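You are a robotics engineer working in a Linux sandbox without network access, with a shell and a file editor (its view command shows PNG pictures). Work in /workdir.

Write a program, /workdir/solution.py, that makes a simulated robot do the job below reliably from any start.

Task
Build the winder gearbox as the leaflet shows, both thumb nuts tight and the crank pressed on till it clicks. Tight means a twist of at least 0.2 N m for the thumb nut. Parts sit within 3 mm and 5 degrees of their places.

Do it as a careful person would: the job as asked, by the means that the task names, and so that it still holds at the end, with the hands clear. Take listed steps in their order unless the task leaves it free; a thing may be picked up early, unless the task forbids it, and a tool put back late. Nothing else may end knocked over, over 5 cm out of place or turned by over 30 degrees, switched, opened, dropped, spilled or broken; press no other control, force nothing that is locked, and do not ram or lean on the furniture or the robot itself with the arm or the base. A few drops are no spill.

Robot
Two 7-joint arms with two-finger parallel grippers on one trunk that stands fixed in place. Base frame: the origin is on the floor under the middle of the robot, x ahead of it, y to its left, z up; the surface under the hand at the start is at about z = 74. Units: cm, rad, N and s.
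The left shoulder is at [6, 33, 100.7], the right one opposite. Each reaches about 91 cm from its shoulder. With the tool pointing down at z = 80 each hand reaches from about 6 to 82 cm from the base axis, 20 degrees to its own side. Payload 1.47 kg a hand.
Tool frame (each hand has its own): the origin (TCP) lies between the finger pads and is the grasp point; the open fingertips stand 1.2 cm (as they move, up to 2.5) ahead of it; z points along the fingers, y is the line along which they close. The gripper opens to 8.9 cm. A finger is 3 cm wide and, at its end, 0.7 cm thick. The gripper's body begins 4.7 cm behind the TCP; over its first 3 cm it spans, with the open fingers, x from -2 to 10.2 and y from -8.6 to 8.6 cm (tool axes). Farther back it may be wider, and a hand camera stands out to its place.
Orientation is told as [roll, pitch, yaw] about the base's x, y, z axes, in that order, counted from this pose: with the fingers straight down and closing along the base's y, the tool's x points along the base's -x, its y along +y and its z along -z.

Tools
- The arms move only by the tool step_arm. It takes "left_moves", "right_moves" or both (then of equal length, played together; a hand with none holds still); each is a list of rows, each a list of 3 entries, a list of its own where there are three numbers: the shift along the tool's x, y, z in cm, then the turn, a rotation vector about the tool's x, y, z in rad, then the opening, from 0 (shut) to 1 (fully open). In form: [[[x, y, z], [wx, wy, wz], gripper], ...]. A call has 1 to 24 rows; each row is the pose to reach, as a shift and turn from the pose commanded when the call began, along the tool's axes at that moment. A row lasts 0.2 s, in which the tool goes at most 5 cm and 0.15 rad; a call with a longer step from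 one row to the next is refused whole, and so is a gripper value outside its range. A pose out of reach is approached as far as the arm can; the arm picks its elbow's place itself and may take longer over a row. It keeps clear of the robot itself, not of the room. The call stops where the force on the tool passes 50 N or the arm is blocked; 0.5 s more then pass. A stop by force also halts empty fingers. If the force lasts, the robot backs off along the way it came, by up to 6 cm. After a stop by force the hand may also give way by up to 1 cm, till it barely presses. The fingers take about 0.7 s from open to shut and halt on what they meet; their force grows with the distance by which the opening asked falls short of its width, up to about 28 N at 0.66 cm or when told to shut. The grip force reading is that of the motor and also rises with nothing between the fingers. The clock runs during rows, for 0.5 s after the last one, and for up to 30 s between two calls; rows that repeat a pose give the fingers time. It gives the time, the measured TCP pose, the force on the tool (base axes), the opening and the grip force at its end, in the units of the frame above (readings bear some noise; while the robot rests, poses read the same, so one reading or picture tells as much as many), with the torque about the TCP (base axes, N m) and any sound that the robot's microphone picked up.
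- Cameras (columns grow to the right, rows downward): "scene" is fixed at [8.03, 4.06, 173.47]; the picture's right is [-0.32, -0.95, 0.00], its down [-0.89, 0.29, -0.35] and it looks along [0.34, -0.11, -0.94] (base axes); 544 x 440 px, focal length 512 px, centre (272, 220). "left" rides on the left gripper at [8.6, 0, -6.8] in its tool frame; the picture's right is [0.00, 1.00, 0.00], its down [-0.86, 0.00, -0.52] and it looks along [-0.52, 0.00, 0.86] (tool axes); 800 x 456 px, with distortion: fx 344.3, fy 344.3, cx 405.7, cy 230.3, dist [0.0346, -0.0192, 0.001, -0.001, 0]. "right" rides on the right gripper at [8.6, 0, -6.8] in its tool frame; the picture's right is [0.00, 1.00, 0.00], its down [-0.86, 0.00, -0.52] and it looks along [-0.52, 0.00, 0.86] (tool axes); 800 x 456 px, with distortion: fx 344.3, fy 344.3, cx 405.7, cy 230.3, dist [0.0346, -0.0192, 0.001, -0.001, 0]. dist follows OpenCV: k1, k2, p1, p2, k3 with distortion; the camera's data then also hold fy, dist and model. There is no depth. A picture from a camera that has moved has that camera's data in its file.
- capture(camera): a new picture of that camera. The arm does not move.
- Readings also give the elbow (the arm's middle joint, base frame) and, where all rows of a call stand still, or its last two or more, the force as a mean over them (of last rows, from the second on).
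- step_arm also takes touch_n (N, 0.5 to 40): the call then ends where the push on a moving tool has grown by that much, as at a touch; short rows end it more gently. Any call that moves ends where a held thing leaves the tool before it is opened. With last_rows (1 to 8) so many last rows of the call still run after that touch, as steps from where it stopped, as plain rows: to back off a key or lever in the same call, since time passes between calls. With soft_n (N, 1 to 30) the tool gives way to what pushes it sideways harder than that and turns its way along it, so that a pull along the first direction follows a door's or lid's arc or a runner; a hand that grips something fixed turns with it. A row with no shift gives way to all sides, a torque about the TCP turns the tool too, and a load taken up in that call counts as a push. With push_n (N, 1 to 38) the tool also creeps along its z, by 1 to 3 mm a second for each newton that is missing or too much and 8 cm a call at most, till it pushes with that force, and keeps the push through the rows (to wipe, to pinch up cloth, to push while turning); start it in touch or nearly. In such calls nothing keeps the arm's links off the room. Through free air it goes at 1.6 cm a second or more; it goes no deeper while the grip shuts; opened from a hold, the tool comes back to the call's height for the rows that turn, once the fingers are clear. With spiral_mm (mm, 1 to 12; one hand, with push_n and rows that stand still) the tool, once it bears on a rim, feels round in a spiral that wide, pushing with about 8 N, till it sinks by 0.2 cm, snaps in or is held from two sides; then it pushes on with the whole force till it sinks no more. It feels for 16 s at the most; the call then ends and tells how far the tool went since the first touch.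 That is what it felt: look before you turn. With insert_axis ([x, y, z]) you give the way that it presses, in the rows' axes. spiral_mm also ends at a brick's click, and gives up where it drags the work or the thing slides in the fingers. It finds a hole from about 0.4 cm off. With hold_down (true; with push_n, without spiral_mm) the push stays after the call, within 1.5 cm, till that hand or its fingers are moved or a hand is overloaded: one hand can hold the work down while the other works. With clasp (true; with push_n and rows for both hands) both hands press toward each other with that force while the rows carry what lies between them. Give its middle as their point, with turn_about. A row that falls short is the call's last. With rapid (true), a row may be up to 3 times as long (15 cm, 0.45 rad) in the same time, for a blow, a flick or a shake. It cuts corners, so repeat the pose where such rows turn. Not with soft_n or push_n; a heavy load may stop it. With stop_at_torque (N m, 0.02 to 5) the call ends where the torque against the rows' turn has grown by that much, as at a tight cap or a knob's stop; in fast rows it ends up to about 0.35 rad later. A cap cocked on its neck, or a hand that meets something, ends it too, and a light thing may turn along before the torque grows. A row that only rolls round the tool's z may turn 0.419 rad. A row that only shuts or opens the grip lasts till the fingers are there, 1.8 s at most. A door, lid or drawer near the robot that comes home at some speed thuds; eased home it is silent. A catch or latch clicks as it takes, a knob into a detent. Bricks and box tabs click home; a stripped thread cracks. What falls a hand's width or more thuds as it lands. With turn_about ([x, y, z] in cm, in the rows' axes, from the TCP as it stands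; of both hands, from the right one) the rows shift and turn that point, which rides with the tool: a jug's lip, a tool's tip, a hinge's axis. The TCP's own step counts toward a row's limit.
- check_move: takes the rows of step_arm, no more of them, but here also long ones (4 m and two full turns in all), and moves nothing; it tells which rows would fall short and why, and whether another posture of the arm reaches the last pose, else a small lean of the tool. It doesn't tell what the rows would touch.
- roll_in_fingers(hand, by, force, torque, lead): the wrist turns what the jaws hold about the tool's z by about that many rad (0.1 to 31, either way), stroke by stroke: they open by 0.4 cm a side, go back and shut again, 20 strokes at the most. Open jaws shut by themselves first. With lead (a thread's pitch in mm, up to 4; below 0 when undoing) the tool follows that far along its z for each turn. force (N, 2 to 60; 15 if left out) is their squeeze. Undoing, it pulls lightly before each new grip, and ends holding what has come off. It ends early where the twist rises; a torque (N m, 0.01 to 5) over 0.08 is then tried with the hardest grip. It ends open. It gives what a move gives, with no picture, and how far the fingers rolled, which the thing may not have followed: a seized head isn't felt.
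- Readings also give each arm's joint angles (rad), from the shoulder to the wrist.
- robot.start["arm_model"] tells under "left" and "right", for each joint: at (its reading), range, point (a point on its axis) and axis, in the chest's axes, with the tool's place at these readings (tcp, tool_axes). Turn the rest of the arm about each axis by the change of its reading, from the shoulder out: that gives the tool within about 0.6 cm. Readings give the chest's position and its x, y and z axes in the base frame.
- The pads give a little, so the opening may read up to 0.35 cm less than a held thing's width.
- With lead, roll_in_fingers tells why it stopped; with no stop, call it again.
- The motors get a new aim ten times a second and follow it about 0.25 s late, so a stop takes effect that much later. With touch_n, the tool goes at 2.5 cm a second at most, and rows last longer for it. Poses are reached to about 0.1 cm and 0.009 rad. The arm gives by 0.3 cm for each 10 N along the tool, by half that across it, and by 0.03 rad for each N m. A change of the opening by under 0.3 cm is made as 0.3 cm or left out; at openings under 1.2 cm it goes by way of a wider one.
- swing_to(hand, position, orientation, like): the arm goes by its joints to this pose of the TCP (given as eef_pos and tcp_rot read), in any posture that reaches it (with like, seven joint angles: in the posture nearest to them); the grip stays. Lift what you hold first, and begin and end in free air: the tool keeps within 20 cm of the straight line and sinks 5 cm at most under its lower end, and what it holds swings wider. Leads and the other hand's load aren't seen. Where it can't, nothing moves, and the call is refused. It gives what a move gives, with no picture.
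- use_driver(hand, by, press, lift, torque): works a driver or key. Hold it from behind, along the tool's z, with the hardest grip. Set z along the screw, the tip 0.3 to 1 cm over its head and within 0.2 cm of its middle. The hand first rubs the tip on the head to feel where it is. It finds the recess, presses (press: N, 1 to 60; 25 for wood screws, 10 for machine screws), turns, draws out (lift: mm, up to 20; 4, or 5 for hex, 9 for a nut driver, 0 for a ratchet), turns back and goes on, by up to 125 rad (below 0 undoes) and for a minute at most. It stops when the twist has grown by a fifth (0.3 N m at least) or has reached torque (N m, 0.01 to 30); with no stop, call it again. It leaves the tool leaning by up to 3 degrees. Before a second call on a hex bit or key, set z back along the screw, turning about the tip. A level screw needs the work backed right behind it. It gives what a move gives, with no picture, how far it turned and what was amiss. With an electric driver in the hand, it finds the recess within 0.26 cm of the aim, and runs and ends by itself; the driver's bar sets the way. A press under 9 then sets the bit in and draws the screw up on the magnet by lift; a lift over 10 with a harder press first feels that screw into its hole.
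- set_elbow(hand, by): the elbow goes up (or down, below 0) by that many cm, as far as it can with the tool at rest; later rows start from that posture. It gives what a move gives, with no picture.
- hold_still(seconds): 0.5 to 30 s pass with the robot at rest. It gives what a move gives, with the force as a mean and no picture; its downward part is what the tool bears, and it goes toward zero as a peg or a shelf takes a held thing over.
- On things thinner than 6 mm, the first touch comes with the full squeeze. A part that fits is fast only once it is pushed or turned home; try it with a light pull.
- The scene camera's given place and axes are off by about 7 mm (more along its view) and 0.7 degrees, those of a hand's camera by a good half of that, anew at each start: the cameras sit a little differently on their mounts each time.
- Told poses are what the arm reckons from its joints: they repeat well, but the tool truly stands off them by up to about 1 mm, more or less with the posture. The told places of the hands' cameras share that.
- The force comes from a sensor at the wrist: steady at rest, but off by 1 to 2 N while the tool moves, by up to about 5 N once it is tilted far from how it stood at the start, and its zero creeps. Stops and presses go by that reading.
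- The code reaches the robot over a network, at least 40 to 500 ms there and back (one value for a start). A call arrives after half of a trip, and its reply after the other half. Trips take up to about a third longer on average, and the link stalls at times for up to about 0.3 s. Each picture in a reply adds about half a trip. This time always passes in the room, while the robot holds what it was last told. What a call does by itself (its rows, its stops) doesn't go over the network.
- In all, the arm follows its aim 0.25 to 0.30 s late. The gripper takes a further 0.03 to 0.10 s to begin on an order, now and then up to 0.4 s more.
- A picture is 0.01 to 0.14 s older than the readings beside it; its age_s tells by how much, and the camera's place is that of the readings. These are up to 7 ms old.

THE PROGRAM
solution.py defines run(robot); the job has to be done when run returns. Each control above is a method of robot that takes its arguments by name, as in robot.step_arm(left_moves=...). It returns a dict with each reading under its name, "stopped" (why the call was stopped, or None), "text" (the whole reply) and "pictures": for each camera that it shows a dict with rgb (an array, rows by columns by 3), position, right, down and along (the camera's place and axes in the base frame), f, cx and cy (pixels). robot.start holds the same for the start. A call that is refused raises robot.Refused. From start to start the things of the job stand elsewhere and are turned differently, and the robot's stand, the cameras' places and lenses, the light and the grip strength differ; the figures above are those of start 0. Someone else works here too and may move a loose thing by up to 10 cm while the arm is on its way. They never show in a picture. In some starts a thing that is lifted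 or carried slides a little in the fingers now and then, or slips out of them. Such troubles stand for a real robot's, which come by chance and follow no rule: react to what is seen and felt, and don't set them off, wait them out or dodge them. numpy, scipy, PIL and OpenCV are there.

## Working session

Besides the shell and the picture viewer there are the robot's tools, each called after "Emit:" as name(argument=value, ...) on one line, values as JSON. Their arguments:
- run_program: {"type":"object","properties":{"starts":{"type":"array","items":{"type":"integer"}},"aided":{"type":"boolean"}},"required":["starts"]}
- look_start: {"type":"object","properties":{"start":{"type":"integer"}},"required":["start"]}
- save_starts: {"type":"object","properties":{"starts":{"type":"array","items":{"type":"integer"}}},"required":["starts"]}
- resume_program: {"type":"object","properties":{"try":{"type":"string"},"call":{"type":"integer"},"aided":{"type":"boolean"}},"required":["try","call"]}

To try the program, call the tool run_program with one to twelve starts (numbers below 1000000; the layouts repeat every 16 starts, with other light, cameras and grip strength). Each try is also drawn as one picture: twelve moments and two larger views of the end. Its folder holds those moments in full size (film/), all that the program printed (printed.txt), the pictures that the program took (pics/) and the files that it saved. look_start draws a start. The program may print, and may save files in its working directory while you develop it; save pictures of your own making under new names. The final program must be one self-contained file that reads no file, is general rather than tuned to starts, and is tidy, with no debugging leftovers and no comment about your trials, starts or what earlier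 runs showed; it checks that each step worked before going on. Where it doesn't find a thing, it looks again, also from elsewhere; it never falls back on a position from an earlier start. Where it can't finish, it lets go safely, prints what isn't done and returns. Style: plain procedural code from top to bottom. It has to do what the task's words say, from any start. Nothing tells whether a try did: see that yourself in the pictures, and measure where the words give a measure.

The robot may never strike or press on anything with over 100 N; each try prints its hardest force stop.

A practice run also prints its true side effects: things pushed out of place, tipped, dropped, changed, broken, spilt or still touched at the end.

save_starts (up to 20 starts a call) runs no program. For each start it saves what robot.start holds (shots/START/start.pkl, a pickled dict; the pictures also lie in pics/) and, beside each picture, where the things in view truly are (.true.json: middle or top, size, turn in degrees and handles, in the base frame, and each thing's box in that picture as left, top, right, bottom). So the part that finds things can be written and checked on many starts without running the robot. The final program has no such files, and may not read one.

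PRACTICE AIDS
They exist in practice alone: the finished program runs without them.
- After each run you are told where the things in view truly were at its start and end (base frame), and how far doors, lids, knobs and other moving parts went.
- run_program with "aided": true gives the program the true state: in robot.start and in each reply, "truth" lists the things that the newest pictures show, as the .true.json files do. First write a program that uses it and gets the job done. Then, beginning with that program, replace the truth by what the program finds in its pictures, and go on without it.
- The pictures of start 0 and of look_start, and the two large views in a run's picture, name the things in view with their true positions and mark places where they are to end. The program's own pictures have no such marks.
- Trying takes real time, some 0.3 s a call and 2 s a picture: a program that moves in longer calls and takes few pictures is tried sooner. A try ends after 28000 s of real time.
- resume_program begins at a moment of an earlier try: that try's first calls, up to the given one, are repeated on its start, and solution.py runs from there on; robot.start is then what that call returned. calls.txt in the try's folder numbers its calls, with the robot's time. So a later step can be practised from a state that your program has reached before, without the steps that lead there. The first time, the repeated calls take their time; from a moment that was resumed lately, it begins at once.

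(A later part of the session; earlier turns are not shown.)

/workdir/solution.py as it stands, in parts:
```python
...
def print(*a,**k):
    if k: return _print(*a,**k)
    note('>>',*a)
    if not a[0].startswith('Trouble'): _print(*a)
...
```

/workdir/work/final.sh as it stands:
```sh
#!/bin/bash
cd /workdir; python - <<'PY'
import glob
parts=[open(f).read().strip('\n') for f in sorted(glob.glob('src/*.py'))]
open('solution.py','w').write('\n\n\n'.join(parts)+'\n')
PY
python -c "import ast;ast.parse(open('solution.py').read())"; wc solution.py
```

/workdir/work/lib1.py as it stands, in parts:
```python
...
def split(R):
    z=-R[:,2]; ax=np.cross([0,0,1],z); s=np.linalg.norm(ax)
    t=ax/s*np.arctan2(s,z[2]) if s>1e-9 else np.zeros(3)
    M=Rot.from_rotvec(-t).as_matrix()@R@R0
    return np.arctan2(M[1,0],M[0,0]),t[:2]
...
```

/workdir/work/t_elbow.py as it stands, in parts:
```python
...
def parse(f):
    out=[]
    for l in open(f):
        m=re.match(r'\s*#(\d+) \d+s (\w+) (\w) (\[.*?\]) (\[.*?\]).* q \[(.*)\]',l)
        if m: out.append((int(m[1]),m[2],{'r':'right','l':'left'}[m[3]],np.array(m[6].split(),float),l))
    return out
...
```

```bash
cd /workdir; cat src/10_geometry.py src/20_shapes.py src/30_views.py
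```

```text
"""Builds the winder gearbox: bearings, gears, spacers, plate, thumb nuts and crank."""
import itertools

import cv2
import numpy as np
from scipy.optimize import least_squares
from scipy.spatial.transform import Rotation

# ---------------------------------------------------------------------------------------------
# Frames (4 x 4 matrices; cm and rad)
# ---------------------------------------------------------------------------------------------

UP = np.array([0.0, 0.0, 1.0])
FINGERS_DOWN = np.diag([-1.0, 1.0, -1.0])


def unit(v):
    return np.asarray(v, float) / max(np.linalg.norm(v), 1e-9)


def wrap(angle):
    return (angle + np.pi) % (2 * np.pi) - np.pi


def cross(a, b):
    return np.array([a[1] * b[2] - a[2] * b[1], a[2] * b[0] - a[0] * b[2], a[0] * b[1] - a[1] * b[0]])


def turn(rotvec):
    return cv2.Rodrigues(np.asarray(rotvec, float))[0]


def rotvec_of(R):
    return Rotation.from_matrix(R).as_rotvec()


def turn_between(a, b):
    """The shortest rotation that takes the unit vector a to the unit vector b."""
    axis = cross(a, b)
    if np.linalg.norm(axis) < 1e-9 and a @ b < 0:
        return turn(np.pi * unit(cross(a, [0.6, 0.8, 0.1])))
    return turn(unit(axis) * np.arctan2(np.linalg.norm(axis), a @ b))


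def angle_between(a, b):
    return np.arctan2(np.linalg.norm(cross(a, b)), a @ b)


def heading(v):
    return np.arctan2(v[1], v[0])


def level(angle):
    return np.array([np.cos(angle), np.sin(angle), 0.0])


def frame(place=(0, 0, 0), axes=None):
    T = np.eye(4)
    T[:3, 3] = place
    if axes is not None:
        T[:3, :3] = axes
    return T


def inverse(T):
    return frame(-T[:3, :3].T @ T[:3, 3], T[:3, :3].T)


def apply(T, points):
    return np.asarray(points, float) @ T[:3, :3].T + T[:3, 3]


def shifted(T, by):
    return frame(T[:3, 3] + by, T[:3, :3])


def turned(T, R, pivot):
    return frame(pivot + R @ (T[:3, 3] - pivot), R @ T[:3, :3])


def mean_pose(poses):
    poses = np.array(poses)
    return frame(poses[:, :3, 3].mean(0), Rotation.from_matrix(poses[:, :3, :3]).mean().as_matrix())


def tool_axes(yaw, lean=(0, 0, 0)):
    """Fingers down and turned by yaw, then leaned by a level rotation vector."""
    return turn(lean) @ turn(UP * yaw) @ FINGERS_DOWN


def yaw_and_lean(axes):
    lean = turn_between(UP, -axes[:, 2])
    return heading((lean.T @ axes @ FINGERS_DOWN)[:, 0]), rotvec_of(lean)


# ---------------------------------------------------------------------------------------------
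# The parts. Each has its origin in the middle of its underside and its axis along z.
# ---------------------------------------------------------------------------------------------

TABLE_Z = 74.0
SEAT_PITCH, STUD_PITCH = 3.63, 8.26
SOLE_TOP, BLOCK_TOP, STUD_TOP = 1.0, 2.0, 7.5
DOT_SIDE, DOT_TOP = -3.33, 1.03
GEARS = ("spool pinion", "double gear", "crank gear")
DISCS = ("bearing", "thumb nut")


def circle(radius, z, x=0.0, y=0.0, count=32):
    a = np.arange(count) * 2 * np.pi / count
    return np.c_[x + radius * np.cos(a), y + radius * np.sin(a), np.full(count, z)]


def drum(radius, z0, z1, x=0.0, bevel=0.0):
    rings = [circle(radius, z0 + bevel, x), circle(radius, z1 - bevel, x)]
    if bevel:
        rings += [circle(radius - bevel, z0, x), circle(radius - bevel, z1, x)]
    return np.vstack(rings)


def slab(length, width, corner, z0, z1):
    return np.vstack([circle(corner, z, sx * (length / 2 - corner), sy * (width / 2 - corner), 20)
                      for z in (z0, z1) for sx in (-1, 1) for sy in (-1, 1)])


def wheel(count, tip, z0, z1):
    """A disc and its teeth, which run to a ridge at both ends."""
    root = tip - 0.45
    tooth = [(r, side * half, z) for r, half in ((root - 0.05, 0.19), (tip - 0.2, 0.15), (tip, 0.08))
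             for side in (-1, 1) for z in (z0 + 0.15, z1 - 0.15)]
    tooth += [(r, 0.0, z) for r in (root, tip) for z in (z0, z1)]
    return [drum(root, z0, z1)] + [np.array(tooth) @ turn(UP * 2 * np.pi * k / count).T for k in range(count)]


def knurled(count, tip, height):
    rib = np.array([(r, side * half, z) for r, half in ((tip - 0.13, 0.14), (tip, 0.05))
                    for side in (-1, 1) for z in (0, height)])
    return [drum(tip - 0.09, 0, height)] + [rib @ turn(UP * 2 * np.pi * k / count).T for k in range(count)]


def shaft(length):
    return [drum(0.485, 0, length, bevel=0.1), drum(0.7, 0.9, 4.55)]


# Convex pieces whose union is the part.
PIECES = {
    "bearing": [drum(1.3, 0, 0.8)],
    "thumb nut": knurled(20, 1.4, 1.2),
    "spacer": [drum(0.8, 0, 4.0)],
    "spool pinion": shaft(6.05) + wheel(12, 1.38, 1.2, 2.2),
    "double gear": shaft(6.05) + wheel(24, 2.6, 1.2, 2.2) + wheel(12, 1.38, 2.1, 3.6),
    "crank gear": shaft(7.9) + wheel(24, 2.6, 2.45, 3.45),
    "plate": [slab(18.8, 4.4, 1.0, 0, 0.9)],
    "crank": [drum(1.0, 0, 1.35, bevel=0.04),
              np.vstack([drum(radius, 1.24, 1.98, x, bevel=0.04) for radius, x in ((1.0, 0), (0.8, 4.2))]),
              drum(0.73, 1.8, 4.6, 4.2, bevel=0.12)],
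}
# The same with smooth wheels.
BULK = dict(PIECES, **{"thumb nut": [drum(1.38, 0, 1.2)],
                       "spool pinion": shaft(6.05) + [drum(1.33, 1.2, 2.2)],
                       "double gear": shaft(6.05) + [drum(2.55, 1.2, 2.2), drum(1.33, 2.2, 3.6)],
                       "crank gear": shaft(7.9) + [drum(2.55, 2.45, 3.45)]})
COLOUR = {"bearing": "red", "thumb nut": "brass", "spacer": "white", "spool pinion": "yellow",
          "double gear": "teal", "crank gear": "orange", "plate": "purple", "crank": "orange"}
TEETH = {"thumb nut": 20, "spool pinion": 12, "double gear": 12, "crank gear": 24}

# The base's x runs from its CRANK end to its SPOOL end, its coloured dots lie toward -y.
SOLE = slab(21.95, 8.93, 0.5, 0, SOLE_TOP)
BLOCK = slab(18.8, 4.4, 1.0, SOLE_TOP, BLOCK_TOP)
STUDS = [drum(0.42, BLOCK_TOP, STUD_TOP, side * STUD_PITCH) for side in (-1, 1)]
DOTS = {"orange": -SEAT_PITCH, "teal": 0.0, "yellow": SEAT_PITCH}


def body_of(kind):
    return np.vstack(BULK[kind])


def height_of(kind):
    return body_of(kind)[:, 2].max()


CAMERA = np.array([8.6, 0.0, -6.8, 1.0])


def fingertip(width):
    """How far the fingertips stand ahead of the TCP at this opening."""
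    return np.sqrt(5.5 ** 2 - (width / 2 - 0.93) ** 2) - 2.99


def gripper_boxes(width):
    """The gripper as boxes (lowest corner, highest corner) in the tool frame, fingers first."""
    tip, y = fingertip(width), width / 2
    half = [((-1.5, y, tip - 4.1), (1.5, y + 0.7, tip)),
            ((-0.8, y, tip - 4.2), (0.8, y + 1.3, tip - 1.0)),
            ((-1.5, y + 0.1, -5.0), (1.5, y + 1.8, tip - 4.0)),
            ((-0.8, y + 1.0, -7.0), (0.8, y + 3.4, tip - 5.0)),
            ((-0.8, y + 2.0, -8.5), (0.8, min(y + 5.1, 8.7), tip - 6.2))]
    mirrored = [((lo[0], -hi[1], lo[2]), (hi[0], -lo[1], hi[2])) for lo, hi in half]
    body = [((-2.6, -5.2, -8.0), (2.6, 5.2, -4.7)), ((-3.9, -5.2, -17.0), (3.9, 5.2, -8.0)),
            ((-5.9, -1.8, -12.4), (-3.0, 1.8, -8.0)), ((7.0, -1.4, -10.2), (10.6, 1.4, -6.4)),
            ((3.0, -0.6, -13.0), (8.0, 0.6, -9.0))]
    return np.array(half + mirrored + body, float)


def box_corners(boxes):
    pick = np.array([(i, j, k) for i in (0, 1) for j in (0, 1) for k in (0, 1)])
    return boxes[:, pick, np.arange(3)]


# ---------------------------------------------------------------------------------------------
# Pictures, and fitting a shape's outline to their edges
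# ---------------------------------------------------------------------------------------------

# Middle and half width of the hue (degrees), and the least saturation.
HUES = {"red": (0, 15, 0.28), "orange": (24, 12, 0.30), "vivid orange": (24, 12, 0.52), "brass": (42, 13, 0.38),
        "yellow": (48, 14, 0.36), "teal": (183, 20, 0.22), "purple": (258, 30, 0.22)}
MAT_COLOUR = np.array([0.72, 1.0, 0.79])


def make_view(picture, correction, balance, tool_pose, width):
    told = frame(picture["position"],
                 Rotation.from_matrix(np.array([picture[k] for k in ("right", "down", "along")]).T).as_matrix())
    rgb = cv2.GaussianBlur(picture["rgb"].astype(np.float32) / 255, (0, 0), 0.6) * np.float32(balance)
    lens = np.array([[picture["f"], 0, picture["cx"]], [0, picture.get("fy", picture["f"]), picture["cy"]], [0, 0, 1]])
    return {"told": told, "pose": told @ correction, "rgb": rgb, "lens": lens,
            "dist": np.array(picture.get("dist", np.zeros(5)), float), "tool": tool_pose, "width": width, "maps": {}}


def colour_balance(views):
    """The gains that undo a camera's cast: they give the green mat, which fills most of the views, its own colour."""
    colours = np.vstack([view["rgb"][::4, ::4].reshape(-1, 3) for view in views])
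    mat = (colours.argmax(1) == 1) & (colours[:, 1] > 1.12 * colours.min(1))
    gains = MAT_COLOUR / np.median(colours[mat], 0) if mat.mean() > 0.1 else np.ones(3)
    return gains / gains.mean()


def project(view, points):
    X = (np.asarray(points, float) - view["pose"][:3, 3]) @ view["pose"][:3, :3]
    depth = np.maximum(X[..., 2], 0.5)
    x, y = X[..., 0] / depth, X[..., 1] / depth
    k1, k2, p1, p2, k3 = view["dist"]
    r2 = np.minimum(x * x + y * y, 2.2)
    gain = 1 + r2 * (k1 + r2 * (k2 + r2 * k3))
    K = view["lens"]
    return np.stack([(x * gain + 2 * p1 * x * y + p2 * (r2 + 2 * x * x)) * K[0, 0] + K[0, 2],
                     (y * gain + p1 * (r2 + 2 * y * y) + 2 * p2 * x * y) * K[1, 1] + K[1, 2]], -1)


def rays(view, pixels):
    x = cv2.undistortPoints(np.array(pixels, float).reshape(-1, 1, 2), view["lens"], view["dist"]).reshape(-1, 2)
    return np.c_[x, np.ones(len(x))] @ view["pose"][:3, :3].T


def on_plane(view, pixels, z):
    eye, d = view["pose"][:3, 3], rays(view, pixels)
    return eye + d * (z - eye[2]) / np.minimum(d[:, 2:], -1e-3)


def in_picture(view, pixels, margin=0):
    rows, columns = view["rgb"].shape[:2]
    return ((pixels[..., 0] >= margin) & (pixels[..., 0] <= columns - 1 - margin)
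            & (pixels[..., 1] >= margin) & (pixels[..., 1] <= rows - 1 - margin))


def sample(image, pixels):
    grid = np.asarray(pixels, np.float32).reshape(len(pixels), -1, 2)
    values = [cv2.remap(image, part[..., 0], part[..., 1], cv2.INTER_LINEAR, borderMode=cv2.BORDER_REPLICATE)
              for part in np.array_split(grid, 1 + len(grid) // 30000)]
    return np.concatenate(values).reshape(pixels.shape[:-1] + image.shape[2:])


def ramp(x, low, high):
    return np.clip((x - low) / (high - low), 0, 1)


def colour_map(view, colour):
    """How well each pixel matches a colour, from 0 to 1."""
    maps = view["maps"]
    if "hsv" not in maps:
        maps["hsv"] = cv2.split(cv2.cvtColor(view["rgb"], cv2.COLOR_RGB2HSV))
    if colour not in maps:
        hue, saturation, value = maps["hsv"]
        if colour in HUES:
            middle, half, least = HUES[colour]
            off = np.abs((hue - middle + 180) % 360 - 180)
            maps[colour] = (ramp(off, half + 4, half - 4) * ramp(saturation, 0.6 * least, 1.4 * least)
                            * ramp(value, 0.03, 0.08))
        elif colour == "green":
            r, g, b = cv2.split(view["rgb"] + 0.02)
            maps[colour] = ramp(np.log(g / np.maximum(r, b)), 0.04, 0.14)
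        elif colour == "grey":
            maps[colour] = 1 - colour_map(view, "green")
        elif colour == "bright":
            maps[colour] = np.log(view["rgb"].mean(2) + 0.04)
        elif colour == "any":
            maps[colour] = np.log(view["rgb"] + 0.1) * 0.7
        elif colour == "dark":
            maps[colour] = -colour_map(view, "bright")
        elif colour == "white":
            maps[colour] = 0.6 * np.log(view["rgb"].min(2) + 0.04) - 0.5 * colour_map(view, "green")
    return maps[colour]


def draw_pieces(mask, view, T, pieces, origin=(0, 0), scale=1.0):
    for piece in pieces:
        pixels = (project(view, apply(T, piece)) - origin) * scale
        hull = cv2.convexHull(np.clip(pixels * 16, -1e6, 1e6).astype(np.int32))
        cv2.fillConvexPoly(mask, hull, 1, cv2.LINE_8, 4)
    return mask


def hidden_mask(view, blockers=()):
    """The pixels behind the hand's own fingers or behind other shapes, given as (pose, pieces)."""
    if "fingers" not in view["maps"]:
        view["maps"]["fingers"] = draw_pieces(np.zeros(view["rgb"].shape[:2], np.uint8), view, view["tool"],
                                              box_corners(gripper_boxes(view["width"])[:11]))
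    mask = view["maps"]["fingers"].copy()
    for T, pieces in blockers:
        draw_pieces(mask, view, T, pieces)
    return cv2.dilate(mask, np.ones((5, 5), np.uint8))


def silhouette(view, T, pieces, covered_by=(), spacing=2.5):
    """Points of the pieces (in their own frame) on their outline in the picture, with outward normals."""
    starts, ends = [], []
    for piece in pieces:
        hull = cv2.convexHull(project(view, apply(T, piece)).astype(np.float32), returnPoints=False).ravel()
        starts.append(piece[hull])
        ends.append(piece[np.roll(hull, -1)])
    starts, ends = np.vstack(starts), np.vstack(ends)
    a, b = project(view, apply(T, starts)), project(view, apply(T, ends))
    length = np.linalg.norm(b - a, axis=1) + 1e-9
    passed = np.cumsum(length)
    marks = np.arange(spacing / 2, passed[-1], max(spacing, passed[-1] / 3000))
    edge = np.searchsorted(passed, marks)
    points = ends[edge] + (starts - ends)[edge] * ((passed[edge] - marks) / length[edge])[:, None]
    normals = ((b - a) / length[:, None])[edge][:, ::-1] * [1, -1]
    if len(pieces) + len(covered_by) > 1:
        pixels = project(view, apply(T, points))
        low = np.clip(pixels.min(0) - 4, -50, 900)
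        size = ((np.clip(pixels.max(0) + 4, low + 1, 950) - low) * 3).astype(int) + 1
        mask = draw_pieces(np.zeros(size[::-1], np.uint8), view, T, list(pieces) + list(covered_by), low, 3)
        free = np.ones(len(points), bool)
        for out in (0.6, 2.0):
            at = np.clip(np.round((pixels + normals * out - low) * 3).astype(int), 0, size - 1)
            free &= mask[at[:, 1], at[:, 0]] == 0
        points, normals = points[free], normals[free]
    return points, normals


def ring_edge(view, T, radius, z, x=0.0, y=0.0, inward=False, spacing=2.0):
    points, normals = silhouette(view, T, [circle(radius, z, x, y, 64)], spacing=spacing)
    return points, -normals if inward else normals


def outline(view, kind, T):
    """The edges that a shape shows, as (points, normals, the colour on their inner side)."""
    if kind == "base":
        points, normals = silhouette(view, T, [SOLE], STUDS + [BLOCK], 10.0)
        upper = points[:, 2] > SOLE_TOP - 0.01
        return ([ring_edge(view, T, 0.49, DOT_TOP, x, DOT_SIDE) + (colour,) for colour, x in DOTS.items()]
                + [silhouette(view, T, [BLOCK], STUDS, 8.0) + ("dark",), (points[upper], normals[upper], "grey")])
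    height = PIECES[kind][0][:, 2].max()
    face = height if apply(inverse(T), view["pose"][:3, 3])[2] > height / 2 else 0.0
    if kind == "bearing":
        seal = abs(face - 0.015)
        return [ring_edge(view, T, 1.11, seal) + ("red",), ring_edge(view, T, 0.7, seal, inward=True) + ("red",)]
    if kind == "thumb nut":
        return [silhouette(view, T, PIECES[kind], spacing=3.5) + ("any",),
                ring_edge(view, T, 0.43, face, inward=True, spacing=1.5) + ("bright",)]
    if kind == "spacer":
        points, normals = silhouette(view, T, PIECES[kind])
        beyond = np.abs(points[:, 2] - face) > 0.01
        return [(points[beyond], normals[beyond], "any"), ring_edge(view, T, 0.8, face) + ("any",),
                ring_edge(view, T, 0.43, face, inward=True) + ("any",)]
    if kind == "crank":
        hub, arm, handle = PIECES[kind]
        return [silhouette(view, T, [hub, arm], [handle]) + ("vivid orange",),
                silhouette(view, T, [handle], [hub, arm]) + ("dark",)]
    if kind == "plate":
        holes = [(1.35, x) for x in DOTS.values()] + [(0.46, side * STUD_PITCH) for side in (-1, 1)]
        return ([silhouette(view, T, PIECES[kind], spacing=6.0) + ("any",)]
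                + [ring_edge(view, T, radius, height, x, spacing=5.0) + ("any",) for radius, x in holes])
    return [silhouette(view, T, PIECES[kind], spacing=2.0) + ("vivid orange" if kind == "crank gear" else COLOUR[kind],)]


def find_edges(view, pixels, normals, colour, reach):
    """Along each normal: the offset at which the colour ends, and whether it does end there."""
    steps = np.arange(-reach - 3, reach + 3.1, 0.5)
    line = pixels[:, None] + normals[:, None] * steps[:, None]
    profile = sample(colour_map(view, colour), line)
    drop = profile[:, 4:-8] - profile[:, 8:-4]
    if colour == "any":
        drop = np.linalg.norm(drop, axis=2)
    best = np.argmax(drop * np.exp(-0.5 * (steps[6:-6] / reach) ** 2), 1)
    rows = np.arange(len(pixels))
    found = drop[rows, best] > (0.25 if colour in HUES else 0.10)
    window = sample(view["rgb"], line)[rows[:, None], best[:, None] + 6 + np.arange(-4, 5)]
    change = np.einsum("nkc,nc->nk", np.diff(window, axis=1), window[:, -1] - window[:, 0])
    weight = np.maximum(change, 0) ** 2 + 1e-12
    return steps[best + 6] + weight @ np.arange(-1.75, 2, 0.5) / weight.sum(1), found


def match_outline(view, kind, T, hidden, reach):
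    """The outline's visible points, their normals, the edge pixels found for them and which were found."""
    matches = [(np.zeros((0, 3)), np.zeros((0, 2)), np.zeros((0, 2)), np.zeros(0, bool))]
    for points, normals, colour in outline(view, kind, T):
        pixels = project(view, apply(T, points))
        seen = in_picture(view, pixels, 4)
        seen[seen] = hidden[pixels[seen, 1].astype(int), pixels[seen, 0].astype(int)] == 0
        if seen.any():
            offset, found = find_edges(view, pixels[seen], normals[seen], colour, reach)
            matches.append((points[seen], normals[seen], pixels[seen] + normals[seen] * offset[:, None], found))
    return [np.concatenate(column) for column in zip(*matches)]


def fit_pose(views, kind, T, doubt, reaches=(8, 4, 2, 2), axes=None, pivot=None, blockers=()):
    """Moves a shape onto its edges in the views. doubt: how far the pose may be off, as shifts along and
    turns about the axes. Returns the pose, the share of the outline that fits and its count of points."""
    axes = T[:3, :3] if axes is None else axes
    pivot = apply(T, PIECES[kind][0].mean(0) if kind in PIECES else np.zeros(3)) if pivot is None else pivot
    doubt = np.maximum(np.array(doubt, float), 1e-6)
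    hidden = [hidden_mask(view, blockers) for view in views]

    def moved(d):
        return shifted(turned(T, turn(axes @ d[3:]), pivot), axes @ d[:3])

    def misses(d, matches):
        pose = moved(d)
        return np.concatenate([((project(view, apply(pose, points)) - edges) * normals).sum(1)
                               for view, (points, normals, edges, _) in zip(views, matches)])

    d = np.zeros(6)
    for reach in reaches:
        matches = [match_outline(view, kind, moved(d), mask, reach) for view, mask in zip(views, hidden)]
        found = np.concatenate([m[3] for m in matches])
        if found.sum() < 8:
            return T, 0.0, len(found)
        miss = misses(d, matches)
        J = np.stack([misses(d + 1e-4 * e, matches) - miss for e in np.eye(6)], 1) / 1e-4
        step = np.zeros(6)
        for scale in (reach, reach / 2, reach / 4, reach / 4):
            weight = found / (1 + ((miss + J @ step) / max(scale, 0.5)) ** 2) ** 2
            step = -np.linalg.solve(J.T @ (J * weight[:, None]) + np.diag(doubt ** -2),
                                    J.T @ (weight * miss) + d / doubt ** 2)
        d = d + step
    return moved(d), np.mean(found & (np.abs(misses(d, matches)) < 1.0)), len(found)
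```

```bash
cd /workdir; cat src/35_finding.py src/40_arm.py src/45_room.py
```

```text
# ---------------------------------------------------------------------------------------------
# Finding the base and the parts in pictures
# ---------------------------------------------------------------------------------------------

# The tilts (degrees, about its x) in which each part can rest, and the area (cm2) that its colour covers.
RESTS = {"bearing": (0,), "thumb nut": (0,), "spacer": (0, 90), "spool pinion": (0, 103), "double gear": (0, 31, 118),
         "crank gear": (0, 50, 116), "plate": (0,), "crank": (90, -90)}
AREAS = {"bearing": (0.6, 4), "thumb nut": (2, 11), "spacer": (1.2, 11), "spool pinion": (3, 16), "double gear": (8, 34),
         "crank gear": (8, 36), "plate": (25, 130), "crank": (3, 16)}


def patch_map(view, colour):
    """Like colour_map; white counts where it stands out from its surroundings."""
    if colour != "white":
        return colour_map(view, colour)
    if "white patches" not in view["maps"]:
        size = int(3.2 * view["lens"][0, 0] / max(view["pose"][2, 3] - TABLE_Z - 4, 8)) | 1
        raised = cv2.morphologyEx(colour_map(view, colour), cv2.MORPH_TOPHAT, np.ones((size, size), np.uint8))
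        view["maps"]["white patches"] = ramp(raised, 0.2, 0.5) * ramp(view["maps"]["hsv"][1], 0.36, 0.22)
    return view["maps"]["white patches"]


def patches(view, colour, z, least, most):
    """The middles (pixels) of the patches of a colour that would cover such an area at height z."""
    mask = ((patch_map(view, colour) > 0.5) & (hidden_mask(view) == 0)).astype(np.uint8)
    _, _, stats, middles = cv2.connectedComponentsWithStats(cv2.morphologyEx(mask, cv2.MORPH_CLOSE, np.ones((3, 3), np.uint8)))
    if len(middles) < 2:
        return np.zeros((0, 2))
    d = rays(view, middles[1:])
    depth = (z - view["pose"][2, 3]) / np.minimum(d[:, 2], -1e-3)
    area = stats[1:, cv2.CC_STAT_AREA] * (depth / view["lens"][0, 0]) ** 2 / np.linalg.norm(d, axis=1)
    return middles[1:][(area > least) & (area < most) & (stats[1:, cv2.CC_STAT_AREA] >= 6)]


def base_guesses(view):
    """Poses of the base that would explain three coloured dots in a row."""
    z = TABLE_Z + DOT_TOP
    dots = [patches(view, colour, z, 0.2, 1.3) for colour in DOTS]
    if min(map(len, dots)) == 0:
        return []
    first, middle, last = [on_plane(view, pixels, z) for pixels in dots]
    rows = [(a, b, c) for a in first for b in middle if np.linalg.norm(a - b) < 1.2 * SEAT_PITCH for c in last
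            if abs(np.linalg.norm(c - a) - 2 * SEAT_PITCH) < 0.5 and np.linalg.norm((a + c) / 2 - b) < 0.25]
    return [frame(b, turn(UP * heading(c - a))) @ frame((0, -DOT_SIDE, -DOT_TOP)) for a, b, c in rows]


def spot_base(view):
    """The bare base's pose in one view, or None."""
    best, least = None, 0.55
    for guess in base_guesses(view):
        T, share, count = fit_pose([view], "base", guess, (0.3, 0.3, 0.4, 0.01, 0.01, 0.03), (5, 3, 2))
        if share > least and count > 50:
            best, least = T, share
    return best


def calibrate(views):
    """How one hand's camera really sits on its mount, and the base's pose as that hand finds it."""
    sightings = [(view, T) for view, T in zip(views, map(spot_base, views)) if T is not None]
    if len(sightings) < 3:
        return None
    first, x = sightings[-1][1], np.zeros(9)
    doubt = np.array([0.5] * 3 + [0.006] * 3 + [2, 2, 0.1])

    def poses(x):
        return (frame(x[:3], turn(x[3:6])),
                frame((first[0, 3] + x[6], first[1, 3] + x[7], TABLE_Z), turn(UP * (heading(first[:, 0]) + x[8]))))

    def misses(x, matches):
        (correction, base), result = poses(x), [3 * x / doubt]
        for (view, _), (points, normals, edges, found) in zip(sightings, matches):
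            pixels = project(dict(view, pose=view["told"] @ correction), apply(base, points))
            result.append(((pixels - edges) * normals).sum(1)[found])
        return np.concatenate(result)

    matches = [match_outline(view, "base", T, hidden_mask(view), 2) for view, T in sightings]
    return poses(least_squares(misses, x, loss="soft_l1", x_scale=doubt, args=(matches,)).x)


def inner_points(kind):
    """Points of a part that show its colour from any side."""
    if kind in DISCS:
        return circle(0.87, PIECES[kind][0][:, 2].max(), count=12)
    if kind == "spacer":
        return np.vstack([circle(0.62, 4.0, count=8)] + [circle(0.35, z, count=3) for z in (0.5, 1.5, 2.5, 3.2)])
    pieces = BULK[kind][:2] if kind == "crank" else BULK[kind]
    points = np.vstack([p - 0.25 * np.clip((p - p.mean(0)) / (np.ptp(p, axis=0) / 2), -1, 1) for p in pieces])
    return np.vstack([points[::7]] + [(p[::31] + p.mean(0)) / 2 for p in pieces])


def resting_slants(kind):
    """The turns from upright in which a part can rest. The crank may also stand on its hub and the end of its arm."""
    return [turn([np.radians(tilt), 0, 0]) for tilt in RESTS[kind]] + [turn([0, 0.29, 0])] * (kind == "crank")


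def resting_poses(kind):
    """The ways in which a part can rest on the table, each with the middle of its colour over the origin."""
    poses = []
    for slant in resting_slants(kind):
        for yaw in np.arange(24) * np.pi / 12 if slant[2, 2] < 1 or kind == "plate" else [0.0]:
            R = turn(UP * yaw) @ slant
            middle = R @ inner_points(kind).mean(0)
            poses.append(frame((-middle[0], -middle[1], TABLE_Z - (body_of(kind) @ R[2]).min()), R))
    return np.array(poses)


def middle_of(kind, T):
    return apply(T, inner_points(kind).mean(0))


def settled(kind, T):
    """The pose in which a part that is about at T would rest on the table."""
    spin = turn(UP * (heading(T[2, :2]) - np.pi / 2) * (kind not in ("plate", "crank")))
    ups = [spin @ up for up in [slant[2] for slant in resting_slants(kind)] + [level(np.pi / 2), -UP] * (kind in DISCS)]
    T = turned(T, turn_between(T[:3, :3] @ max(ups, key=lambda up: up @ T[2, :3]), UP), middle_of(kind, T))
    return shifted(T, UP * (TABLE_Z - apply(T, body_of(kind))[:, 2].min()))


def rests_flat(kind, T):
    """Whether a pose is a plain one on a level support."""
    if kind == "crank":
        return np.abs(T[2, [0, 2]]).max() < 0.1
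    if kind in GEARS + ("spacer",) and T[2, 2] > 0.999999:
        return True
    return kind not in GEARS and np.abs(settled(kind, T) - T).max() < 0.01


def fit_part(views, kind, T, *manner):
    """Like fit_pose, trying teeth in every phase, which the pose that it returns leaves out."""
    if kind not in TEETH:
        return fit_pose(views, kind, T, *manner)[:2]
    fits = [fit_pose(views, kind, T @ frame(axes=turn(UP * phase)), *manner)
            for phase in np.arange(0, 2 * np.pi / TEETH[kind] - 0.01, np.pi / 24)]
    best, share, _ = max(fits, key=lambda fit: fit[1])
    return frame(best[:3, 3], turn_between(T[:3, 2], best[:3, 2]) @ T[:3, :3]), share


def refine(views, kind, T, slack=1.0):
    """Fits a resting part closely, flat on the table unless it clearly leans on something.
    Returns its pose and the share of its outline that fits."""
    spin, flat = 0.2 * (kind not in ("bearing", "spacer")), rests_flat(kind, T)
    if not flat:
        doubt, axes = (slack, slack, slack, 0.15, 0.15, spin), None
    elif kind != "crank" and abs(T[2, 2]) < 0.5:
        doubt, axes = (slack, slack, 0, 0, 0, 0.2), np.eye(3)
    else:
        lean, height = 0.06 * (kind == "crank"), 0.15 * (kind in GEARS + ("crank", "spacer"))
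        doubt, axes = (slack, slack, height, lean, lean, spin), turn(UP * heading(T[:3, 0]))
    reaches = (16, 8, 8, 4, 2, 2) if kind == "plate" else (8, 4, 2, 2)
    T, share = fit_part(views, kind, T, doubt, reaches, axes, middle_of(kind, T))
    resting = settled(kind, T)
    if not flat and rests_flat(kind, resting) and np.abs(resting - T).max() < 1.0:
        resting, fitting = refine(views, kind, resting, slack)
        if fitting > share - 0.04:
            return resting, fitting
    return T, share


def table_guesses(views, kind):
    """Poses on the table in which a part would explain a patch of its colour."""
    rests = resting_poses(kind)
    heights = rests[:, 2, :3] @ inner_points(kind).mean(0) + rests[:, 2, 3]
    guesses = [np.zeros((0, 4, 4))]
    for view in views:
        for pixel in patches(view, COLOUR[kind], heights.mean(), *AREAS[kind]):
            eye, d = view["pose"][:3, 3], rays(view, pixel)[0]
            poses = rests.copy()
            poses[:, :2, 3] += (eye + d * (heights[:, None] - eye[2]) / d[2])[:, :2]
            guesses.append(poses)
    return np.concatenate(guesses)


def stray_guesses(views, kind):
    """Poses at any slant, where the lines of sight to patches of the part's colour meet."""
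    least, most = AREAS[kind]
    lines = [(view["pose"][:3, 3], unit(rays(view, pixel)[0])) for view in views
             for pixel in patches(view, COLOUR[kind], TABLE_Z + 2, 0.4 * least, 2 * most)]
    crossings = []
    for (a, u), (b, v) in itertools.combinations(lines, 2):
        if u @ v < 0.97 and np.linalg.norm(a - b) > 1:
            s, t = np.linalg.solve([[1, -u @ v], [u @ v, -1]], [(b - a) @ u, (b - a) @ v])
            crossings.append((np.linalg.norm(a + s * u - b - t * v), (a + s * u + b + t * v) / 2))
    middles = []
    for gap, point in sorted(crossings, key=lambda crossing: crossing[0]):
        if gap < 0.25 * np.sqrt(most) and 0 < point[2] - TABLE_Z < 11 and all(np.linalg.norm(point - m) > 0.3 for m in middles):
            middles.append(point)
    tilts = np.arange({"plate": 3, "bearing": 7, "thumb nut": 7, "spacer": 7}.get(kind, 13)) * np.pi / 12
    spins = np.arange({"plate": 12, "crank": 24}.get(kind, 1)) * np.pi / 12
    slants = [turn(tilt * level(way)) for tilt in tilts for way in np.arange(0, 6.28, np.pi / 12 / max(np.sin(tilt), 0.01))]
    poses = np.array([frame(axes=slant @ turn(UP * spin)) @ frame(-inner_points(kind).mean(0))
                      for slant in slants for spin in spins])
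    guesses = (np.array([frame(m) for m in middles[:30000 // len(poses)]]).reshape(-1, 1, 4, 4) @ poses).reshape(-1, 4, 4)
    return guesses[(guesses[:, 2, :3] @ body_of(kind)[::5].T).min(1) + guesses[:, 2, 3] > TABLE_Z - 0.6]


def spacer_guesses(views, base):
    """Poses on the base, which is much of a spacer's colour, in which a spacer's rim and sides would run along edges."""
    rests = resting_poses("spacer")[:13]
    places = np.array([(x, y, BLOCK_TOP if abs(x) < 9.4 and abs(y) < 2.2 else SOLE_TOP)
                       for x in np.arange(-11, 11.1, 0.25) for y in np.arange(-4.5, 4.6, 0.25)])
    poses = np.concatenate([base @ frame(place - TABLE_Z * UP) @ rests for place in places])
    axes, contrast = poses[:, None, :3, 2], np.zeros(len(poses))
    for view in views:
        sight = poses[:, None, :3, 3] + 2 * axes - view["pose"][:3, 3]
        across = np.cross(axes, sight)
        across /= np.linalg.norm(across, axis=2, keepdims=True)
        radial = circle(1, 0, count=8) @ poses[:, :3, :3].transpose(0, 2, 1)
        outward = np.concatenate([radial] + [across, -across] * 4, 1)
        heights = np.c_[np.repeat(4.0 * ((sight * axes).sum(2) < 0), 8, 1), np.tile(np.arange(8) * 0.45 + 0.4, (len(poses), 1))]
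        inner, outer = [project(view, poses[:, None, :3, 3] + heights[..., None] * axes + radius * outward)
                        for radius in (0.62, 0.98)]
        bright = colour_map(view, "bright")
        step = np.abs(sample(bright, inner) - sample(bright, outer)) * sample(patch_map(view, "white"), inner)
        contrast += (ramp(step, 0.03, 0.2) * in_picture(view, inner)).mean(1)
    return poses[np.argsort(-contrast)[:25]]


def best_fits(views, kind, guesses, count):
    """Fits the guesses that match the part's colour best, at so many places. Returns (score, pose), the best first."""
    if len(guesses) == 0:
        return []
    points = inner_points(kind) @ guesses[:, :3, :3].transpose(0, 2, 1) + guesses[:, None, :3, 3]
    middles, hits, sights = points.mean(1), [], []
    for view in views:
        pixels = project(view, points)
        near = 25 / np.maximum(np.linalg.norm(middles - view["pose"][:3, 3], axis=1), 25)
        seen = near[:, None] * in_picture(view, pixels) * (sample(hidden_mask(view), pixels) == 0)
        hits.append((seen * sample(patch_map(view, COLOUR[kind]), pixels)).mean(1))
        sights.append(seen.mean(1))
    match, found = np.sum(hits, 0) / (np.sum(sights, 0) + 0.1), []
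    while match.max() > 0.3 and len(found) < count:
        here = np.linalg.norm(middles - middles[match.argmax()], axis=1) < (6 if kind == "plate" else 2.2)
        best_views = [views[k] for k in np.argsort([-hit[match.argmax()] for hit in hits])[:4]]
        untried, fits = match * here, []
        while untried.max() > 0.3 and len(fits) < 6 and max([0] + [fit[0] for fit in fits]) < 0.85:
            upright = untried * (guesses[:, 2, 2] > 0.999)
            k = np.argmax(upright if upright.max() > 0.7 * untried.max() else untried)
            T, share = refine(best_views, kind, guesses[k])
            if 0.2 < share < 0.6:
                T, share = max((T, share), refine(best_views, kind, T), key=lambda fit: fit[1])
            sunk = apply(T, body_of(kind))[:, 2].min() < TABLE_Z - 0.35
            fits.append((0.0 if sunk else np.sqrt(share * match[k]), T))
            untried[np.linalg.norm(points - points[k], axis=2).max(1) < 0.9] = 0
            untried[np.abs(guesses[:, :3, :3] - guesses[k, :3, :3]).max((1, 2)) < 0.1] = 0
        found.append(max(fits, key=lambda fit: fit[0]))
        match[here] = 0
    return sorted(found, key=lambda fit: -fit[0])
# ---------------------------------------------------------------------------------------------
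# The arms' kinematics. Postures come in batches: one row of seven joint angles each.
# ---------------------------------------------------------------------------------------------

HANDS = ("left", "right")
OTHER = {"left": "right", "right": "left"}
SIDE = {"left": 1.0, "right": -1.0}
state = {}


def load_arms(start):
    state["arms"] = {}
    for hand in HANDS:
        told, chest = start["arm_model"][hand], np.array(start["chest position"])
        axes = np.array([unit(a) for a in told["axis"]])
        state["arms"][hand] = {
            "at": np.array(told["at"]), "range": np.array(told["range"]).T, "axes": axes,
            "points": np.array(told["point"]) + chest, "skews": np.array([np.cross(np.eye(3), a) for a in axes]),
            "tool": frame(told["tcp"] + chest, Rotation.from_matrix(np.array(told["tool_axes"]).T).as_matrix())}


def shoulder(hand):
    return state["arms"][hand]["points"][0]


def forward(hand, postures):
    """The joints' axes and points, and the tool's pose, for each posture."""
    arm = state["arms"][hand]
    change = np.atleast_2d(postures) - arm["at"]
    R, t = np.tile(np.eye(3), (len(change), 1, 1)), np.zeros((len(change), 3))
    axes, points = [], []
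    for axis, point, K, angle in zip(arm["axes"], arm["points"], arm["skews"], change.T[:, :, None, None]):
        axes.append(R @ axis)
        points.append(R @ point + t)
        R = R @ (np.eye(3) + np.sin(angle) * K + (1 - np.cos(angle)) * (K @ K))
        t = points[-1] - R @ point
    tools = np.tile(np.eye(4), (len(change), 1, 1))
    tools[:, :3, :3], tools[:, :3, 3] = R @ arm["tool"][:3, :3], R @ arm["tool"][:3, 3] + t
    return np.stack(axes, 1), np.stack(points, 1), tools


def solve(hand, goals, postures, swivels=None, rounds=25):
    """Postures near the given ones that reach the goals, and which of them do. A swivel is the slope
    of the elbow's axis: 0 with the elbow upright, above 0 with the elbow leaning to the right."""
    low, high = state["arms"][hand]["range"]
    goals, q = np.reshape(goals, (-1, 4, 4)), np.array(np.atleast_2d(postures), float)
    for _ in range(rounds):
        axes, points, tools = forward(hand, q)
        twist = Rotation.from_matrix(goals[:, :3, :3] @ tools[:, :3, :3].transpose(0, 2, 1)).as_rotvec()
        miss = np.c_[(goals[:, :3, 3] - tools[:, :3, 3]) / 30, twist]
        J = np.concatenate([np.cross(axes, tools[:, None, :3, 3] - points) / 30, axes], 2)
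        if swivels is not None:
            miss = np.c_[miss, swivels - axes[:, 3, 2]]
            J = np.concatenate([J, np.cross(axes, axes[:, 3:4])[:, :, 2:] * (np.arange(7) < 3)[:, None]], 2)
        if np.abs(miss).max() < 1e-4:
            break
        step = (J @ np.linalg.solve(J.transpose(0, 2, 1) @ J + 1e-3 * np.eye(J.shape[2]), miss[:, :, None]))[:, :, 0]
        q += step / np.maximum(np.abs(step).max(1, keepdims=True) / 0.4, 1)
        q[:, 3] = np.maximum(q[:, 3], 0.3)
    q[:, 6] = wrap(q[:, 6])
    inside = ((q > low + 0.08) & (q < high - 0.08)).all(1) & (q[:, 3] > 0.62)
    return q, inside & (np.abs(miss).max(1) < 2e-3)


def follow(hand, postures, goals):
    """The postures in which the arm arrives when its tool goes straight to the goals, its joints moving least."""
    starts, goals = forward(hand, postures)[2], np.reshape(goals, (-1, 4, 4))
    twists = Rotation.from_matrix(goals[:, :3, :3] @ starts[:, :3, :3].transpose(0, 2, 1)).as_rotvec()
    for share in np.arange(1, 6) / 5:
        between = starts + share * (goals - starts)
        between[:, :3, :3] = Rotation.from_rotvec(share * twists).as_matrix() @ starts[:, :3, :3]
        postures, reached = solve(hand, between, postures, None, 6)
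    return postures, reached


def postures_for(hand, goals, swivels):
    """Elbow-up postures for the goals, and which of the goals can be reached."""
    goals = np.reshape(goals, (-1, 4, 4))
    arm = goals[:, :3, 3] - 17 * goals[:, :3, 2] - shoulder(hand)
    way = np.arctan2(arm[:, 1], arm[:, 0])
    far = np.clip((np.hypot(arm[:, 0], arm[:, 1]) - 40) / 30, -0.6, 1)
    upright = np.einsum("nij,nj->ni", np.array([turn_between(-z, UP) for z in goals[:, :3, 2]]), goals[:, :3, 0])
    spin = wrap(np.arctan2(upright[:, 1], upright[:, 0]) - way)
    guess = np.c_[-SIDE[hand] * way, 0.1 + 0.8 * far, 0 * way, 2.3 - 1.2 * far, 0 * way, 0.9 + 0 * way, SIDE[hand] * spin]
    q, _ = solve(hand, goals, guess, np.zeros(len(goals)), 12)
    return solve(hand, goals, q, np.broadcast_to(swivels, len(goals)))
# ---------------------------------------------------------------------------------------------
# The room as a map of heights, and what of the robot would touch it
# ---------------------------------------------------------------------------------------------

MAP_CORNER, MAP_CELL, MAP_SIZE = np.array([5.0, -75.0]), 0.25, (440, 560)
MAP_X, MAP_Y = np.meshgrid(*[MAP_CORNER[k] + MAP_CELL * np.arange(MAP_SIZE[k]) for k in (0, 1)], indexing="ij")


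def cells(points):
    index = np.round((points[..., :2] - MAP_CORNER) / MAP_CELL).astype(int)
    return np.clip(index[..., 0], 0, MAP_SIZE[0] - 1), np.clip(index[..., 1], 0, MAP_SIZE[1] - 1)


def footprint(points):
    hull = cv2.convexHull(np.round((points[:, :2] - MAP_CORNER) / MAP_CELL * 16)[:, ::-1].astype(np.int32))
    return cv2.fillConvexPoly(np.zeros(MAP_SIZE, np.uint8), hull, 1, cv2.LINE_8, 4)


def widened(image, by):
    size = 2 * int(round(by / MAP_CELL)) + 1
    return cv2.dilate(image, cv2.getStructuringElement(cv2.MORPH_ELLIPSE if by < 2.5 else cv2.MORPH_RECT, (size, size)))


def room_without(*left_out, clutter=True):
    """The heights of all that stands on the table, but for the parts given."""
    heights = np.maximum(state["tall"], state["clutter"] * clutter).astype(np.float32)
    shapes = [(part["pose"], BULK[part["kind"]]) for part in state["parts"]
              if part["pose"] is not None and not any(part is p for p in left_out)]
    if "base" in state:
        shapes.append((state["base"], [SOLE, BLOCK] + STUDS))
    for T, pieces in shapes:
        for piece in pieces:
            points = apply(T, piece)
            heights = np.maximum(heights, footprint(points) * np.float32(points[:, 2].max()))
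    return {0: heights}


def heights_at(room, points, margin):
    if margin not in room:
        room[margin] = widened(room[0], margin)
    return room[margin][cells(points)]


def gripper_points(width):
    """Points on the gripper's skin in the tool frame."""
    points = []
    for number, (low, high) in enumerate(gripper_boxes(width)):
        counts = np.ceil((high - low) / (0.75 if number in (0, 5) else 1.7)).astype(int) + 1
        grid = np.stack(np.meshgrid(*[np.linspace(*span) for span in zip(low, high, counts)]), -1).reshape(-1, 3)
        points.append(grid[(np.isclose(grid, low) | np.isclose(grid, high)).any(1)])
    return np.vstack(points)


def tools_clear(room, tools, points, margin, gap=0.12):
    """Which tool poses keep these points of the tool frame off the table, the wall and all things."""
    placed = points @ tools[:, :3, :3].transpose(0, 2, 1) + tools[:, None, :3, 3]
    floor = np.maximum(heights_at(room, placed, margin) + margin - 0.2, TABLE_Z + gap)
    return ((placed[..., 2] > floor) & (placed[..., 1] > state["wall"] + 1.0 + margin)).all(1)


def arm_balls(hand, postures):
    """Balls that hold the arm from its elbow to its flange and, the last three, the gripper; and their radii."""
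    axes, points, tools = forward(hand, postures)
    elbow, wrist, flange = points[:, 3], points[:, 5], points[:, 6]
    out, forearm = SIDE[hand] * axes[:, 3], -SIDE[hand] * axes[:, 4]
    balls = [elbow, elbow + 9 * out, wrist - 26 * forearm + 6 * out, wrist - 18 * forearm, wrist - 9 * forearm,
             wrist, wrist + 6.5 * SIDE[hand] * axes[:, 5], flange - 7 * tools[:, :3, 2], flange]
    balls += [tools[:, :3] @ point for point in ([0, 0, -9, 1], [8.8, 0, -8.3, 1], [0, 0, -1.5, 1])]
    return np.stack(balls, 1), np.array([6.5, 5.5, 5.5, 5.5, 5.5, 5.0, 4.8, 5.0, 4.5, 6.5, 3.0, 5.0])


def arm_clearance(room, hand, postures, other=None):
    """How far each posture keeps the arm from the room and from the other arm, parked or in the posture given."""
    balls, radii = arm_balls(hand, postures)
    others = arm_balls(OTHER[hand], state["parked"][OTHER[hand]] if other is None else other)[0]
    apart = (np.linalg.norm(balls[:, :, None] - others[:, None], axis=3) - radii).min(2)
    free = np.minimum(balls[..., 2] - np.maximum(heights_at(room, balls, 5.0), TABLE_Z), balls[..., 1] - state["wall"])
    return np.minimum((apart - radii).min(1), (free - radii)[:, :-3].min(1))


def gap_to_wall(hand, postures):
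    balls, radii = arm_balls(hand, postures)
    return (balls[..., 1] - radii)[:, :-3].min(1) - state["wall"]


def gap_to_gripper(points, width):
    """The least distance of points of the tool frame from the gripper."""
    low, high = gripper_boxes(width).transpose(1, 0, 2)
    points = np.reshape(points, (-1, 1, 3))
    return np.linalg.norm(np.maximum(np.maximum(low - points, points - high), 0), axis=2).min()
```

```bash
cd /workdir; work/final.sh; python - <<'E'
import ast,re,collections
src=open('solution.py').read(); tree=ast.parse(src)
defs=set()
for n in tree.body:
    if isinstance(n,(ast.FunctionDef,ast.ClassDef)): defs.add(n.name)
    elif isinstance(n,ast.Assign):
        for t in n.targets:
            for x in ast.walk(t):
                if isinstance(x,ast.Name): defs.add(x.id)
loads=collections.Counter(x.id for x in ast.walk(tree) if isinstance(x,ast.Name) and isinstance(x.ctx,ast.Load))
print('unused',[d for d in defs if not loads[d]])
import builtins
for f in tree.body:
    if isinstance(f,ast.FunctionDef):
        st={x.id for x in ast.walk(f) if isinstance(x,ast.Name) and isinstance(x.ctx,ast.Store)}|{a.arg for x in ast.walk(f) if isinstance(x,ast.arguments) for a in x.args+x.posonlyargs+x.kwonlyargs+[y for y in (x.vararg,x.kwarg) if y]}|{x.name for x in ast.walk(f) if isinstance(x,(ast.FunctionDef,ast.ExceptHandler)) and x is not f and x.name}
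        ld={x.id for x in ast.walk(f) if isinstance(x,ast.Name) and isinstance(x.ctx,ast.Load)}
        un=st-ld-{'_'}; ud=ld-st-defs-set(dir(builtins))-{'np','cv2','itertools','Rotation','least_squares'}
        if un or ud: print(f.name,'unused',un,'undefined',ud)
        sh=st&defs
        if sh: print(f.name,'shadows',sh)
print([i+1 for i,l in enumerate(src.split('\n')) if len(l)>130])
E
grep -n -i -E "start [0-9]|trial|debug|earlier run|todo" solution.py
```

```text
  2069  13242 102793 solution.py
unused ['run']
[]
993:        todo = np.flatnonzero(wanted & (best < 4.5))
994:        if len(todo):
995:            others, reached = postures_for(hand, goals[todo], swivel)
997:            better = reached & (clearance > best[todo] + 0.5)
998:            postures[todo[better]], best[todo[better]] = others[better], clearance[better]
```

```bash
cd /workdir; cp solution.py work/final_050.py
```

```text
(no output)
```

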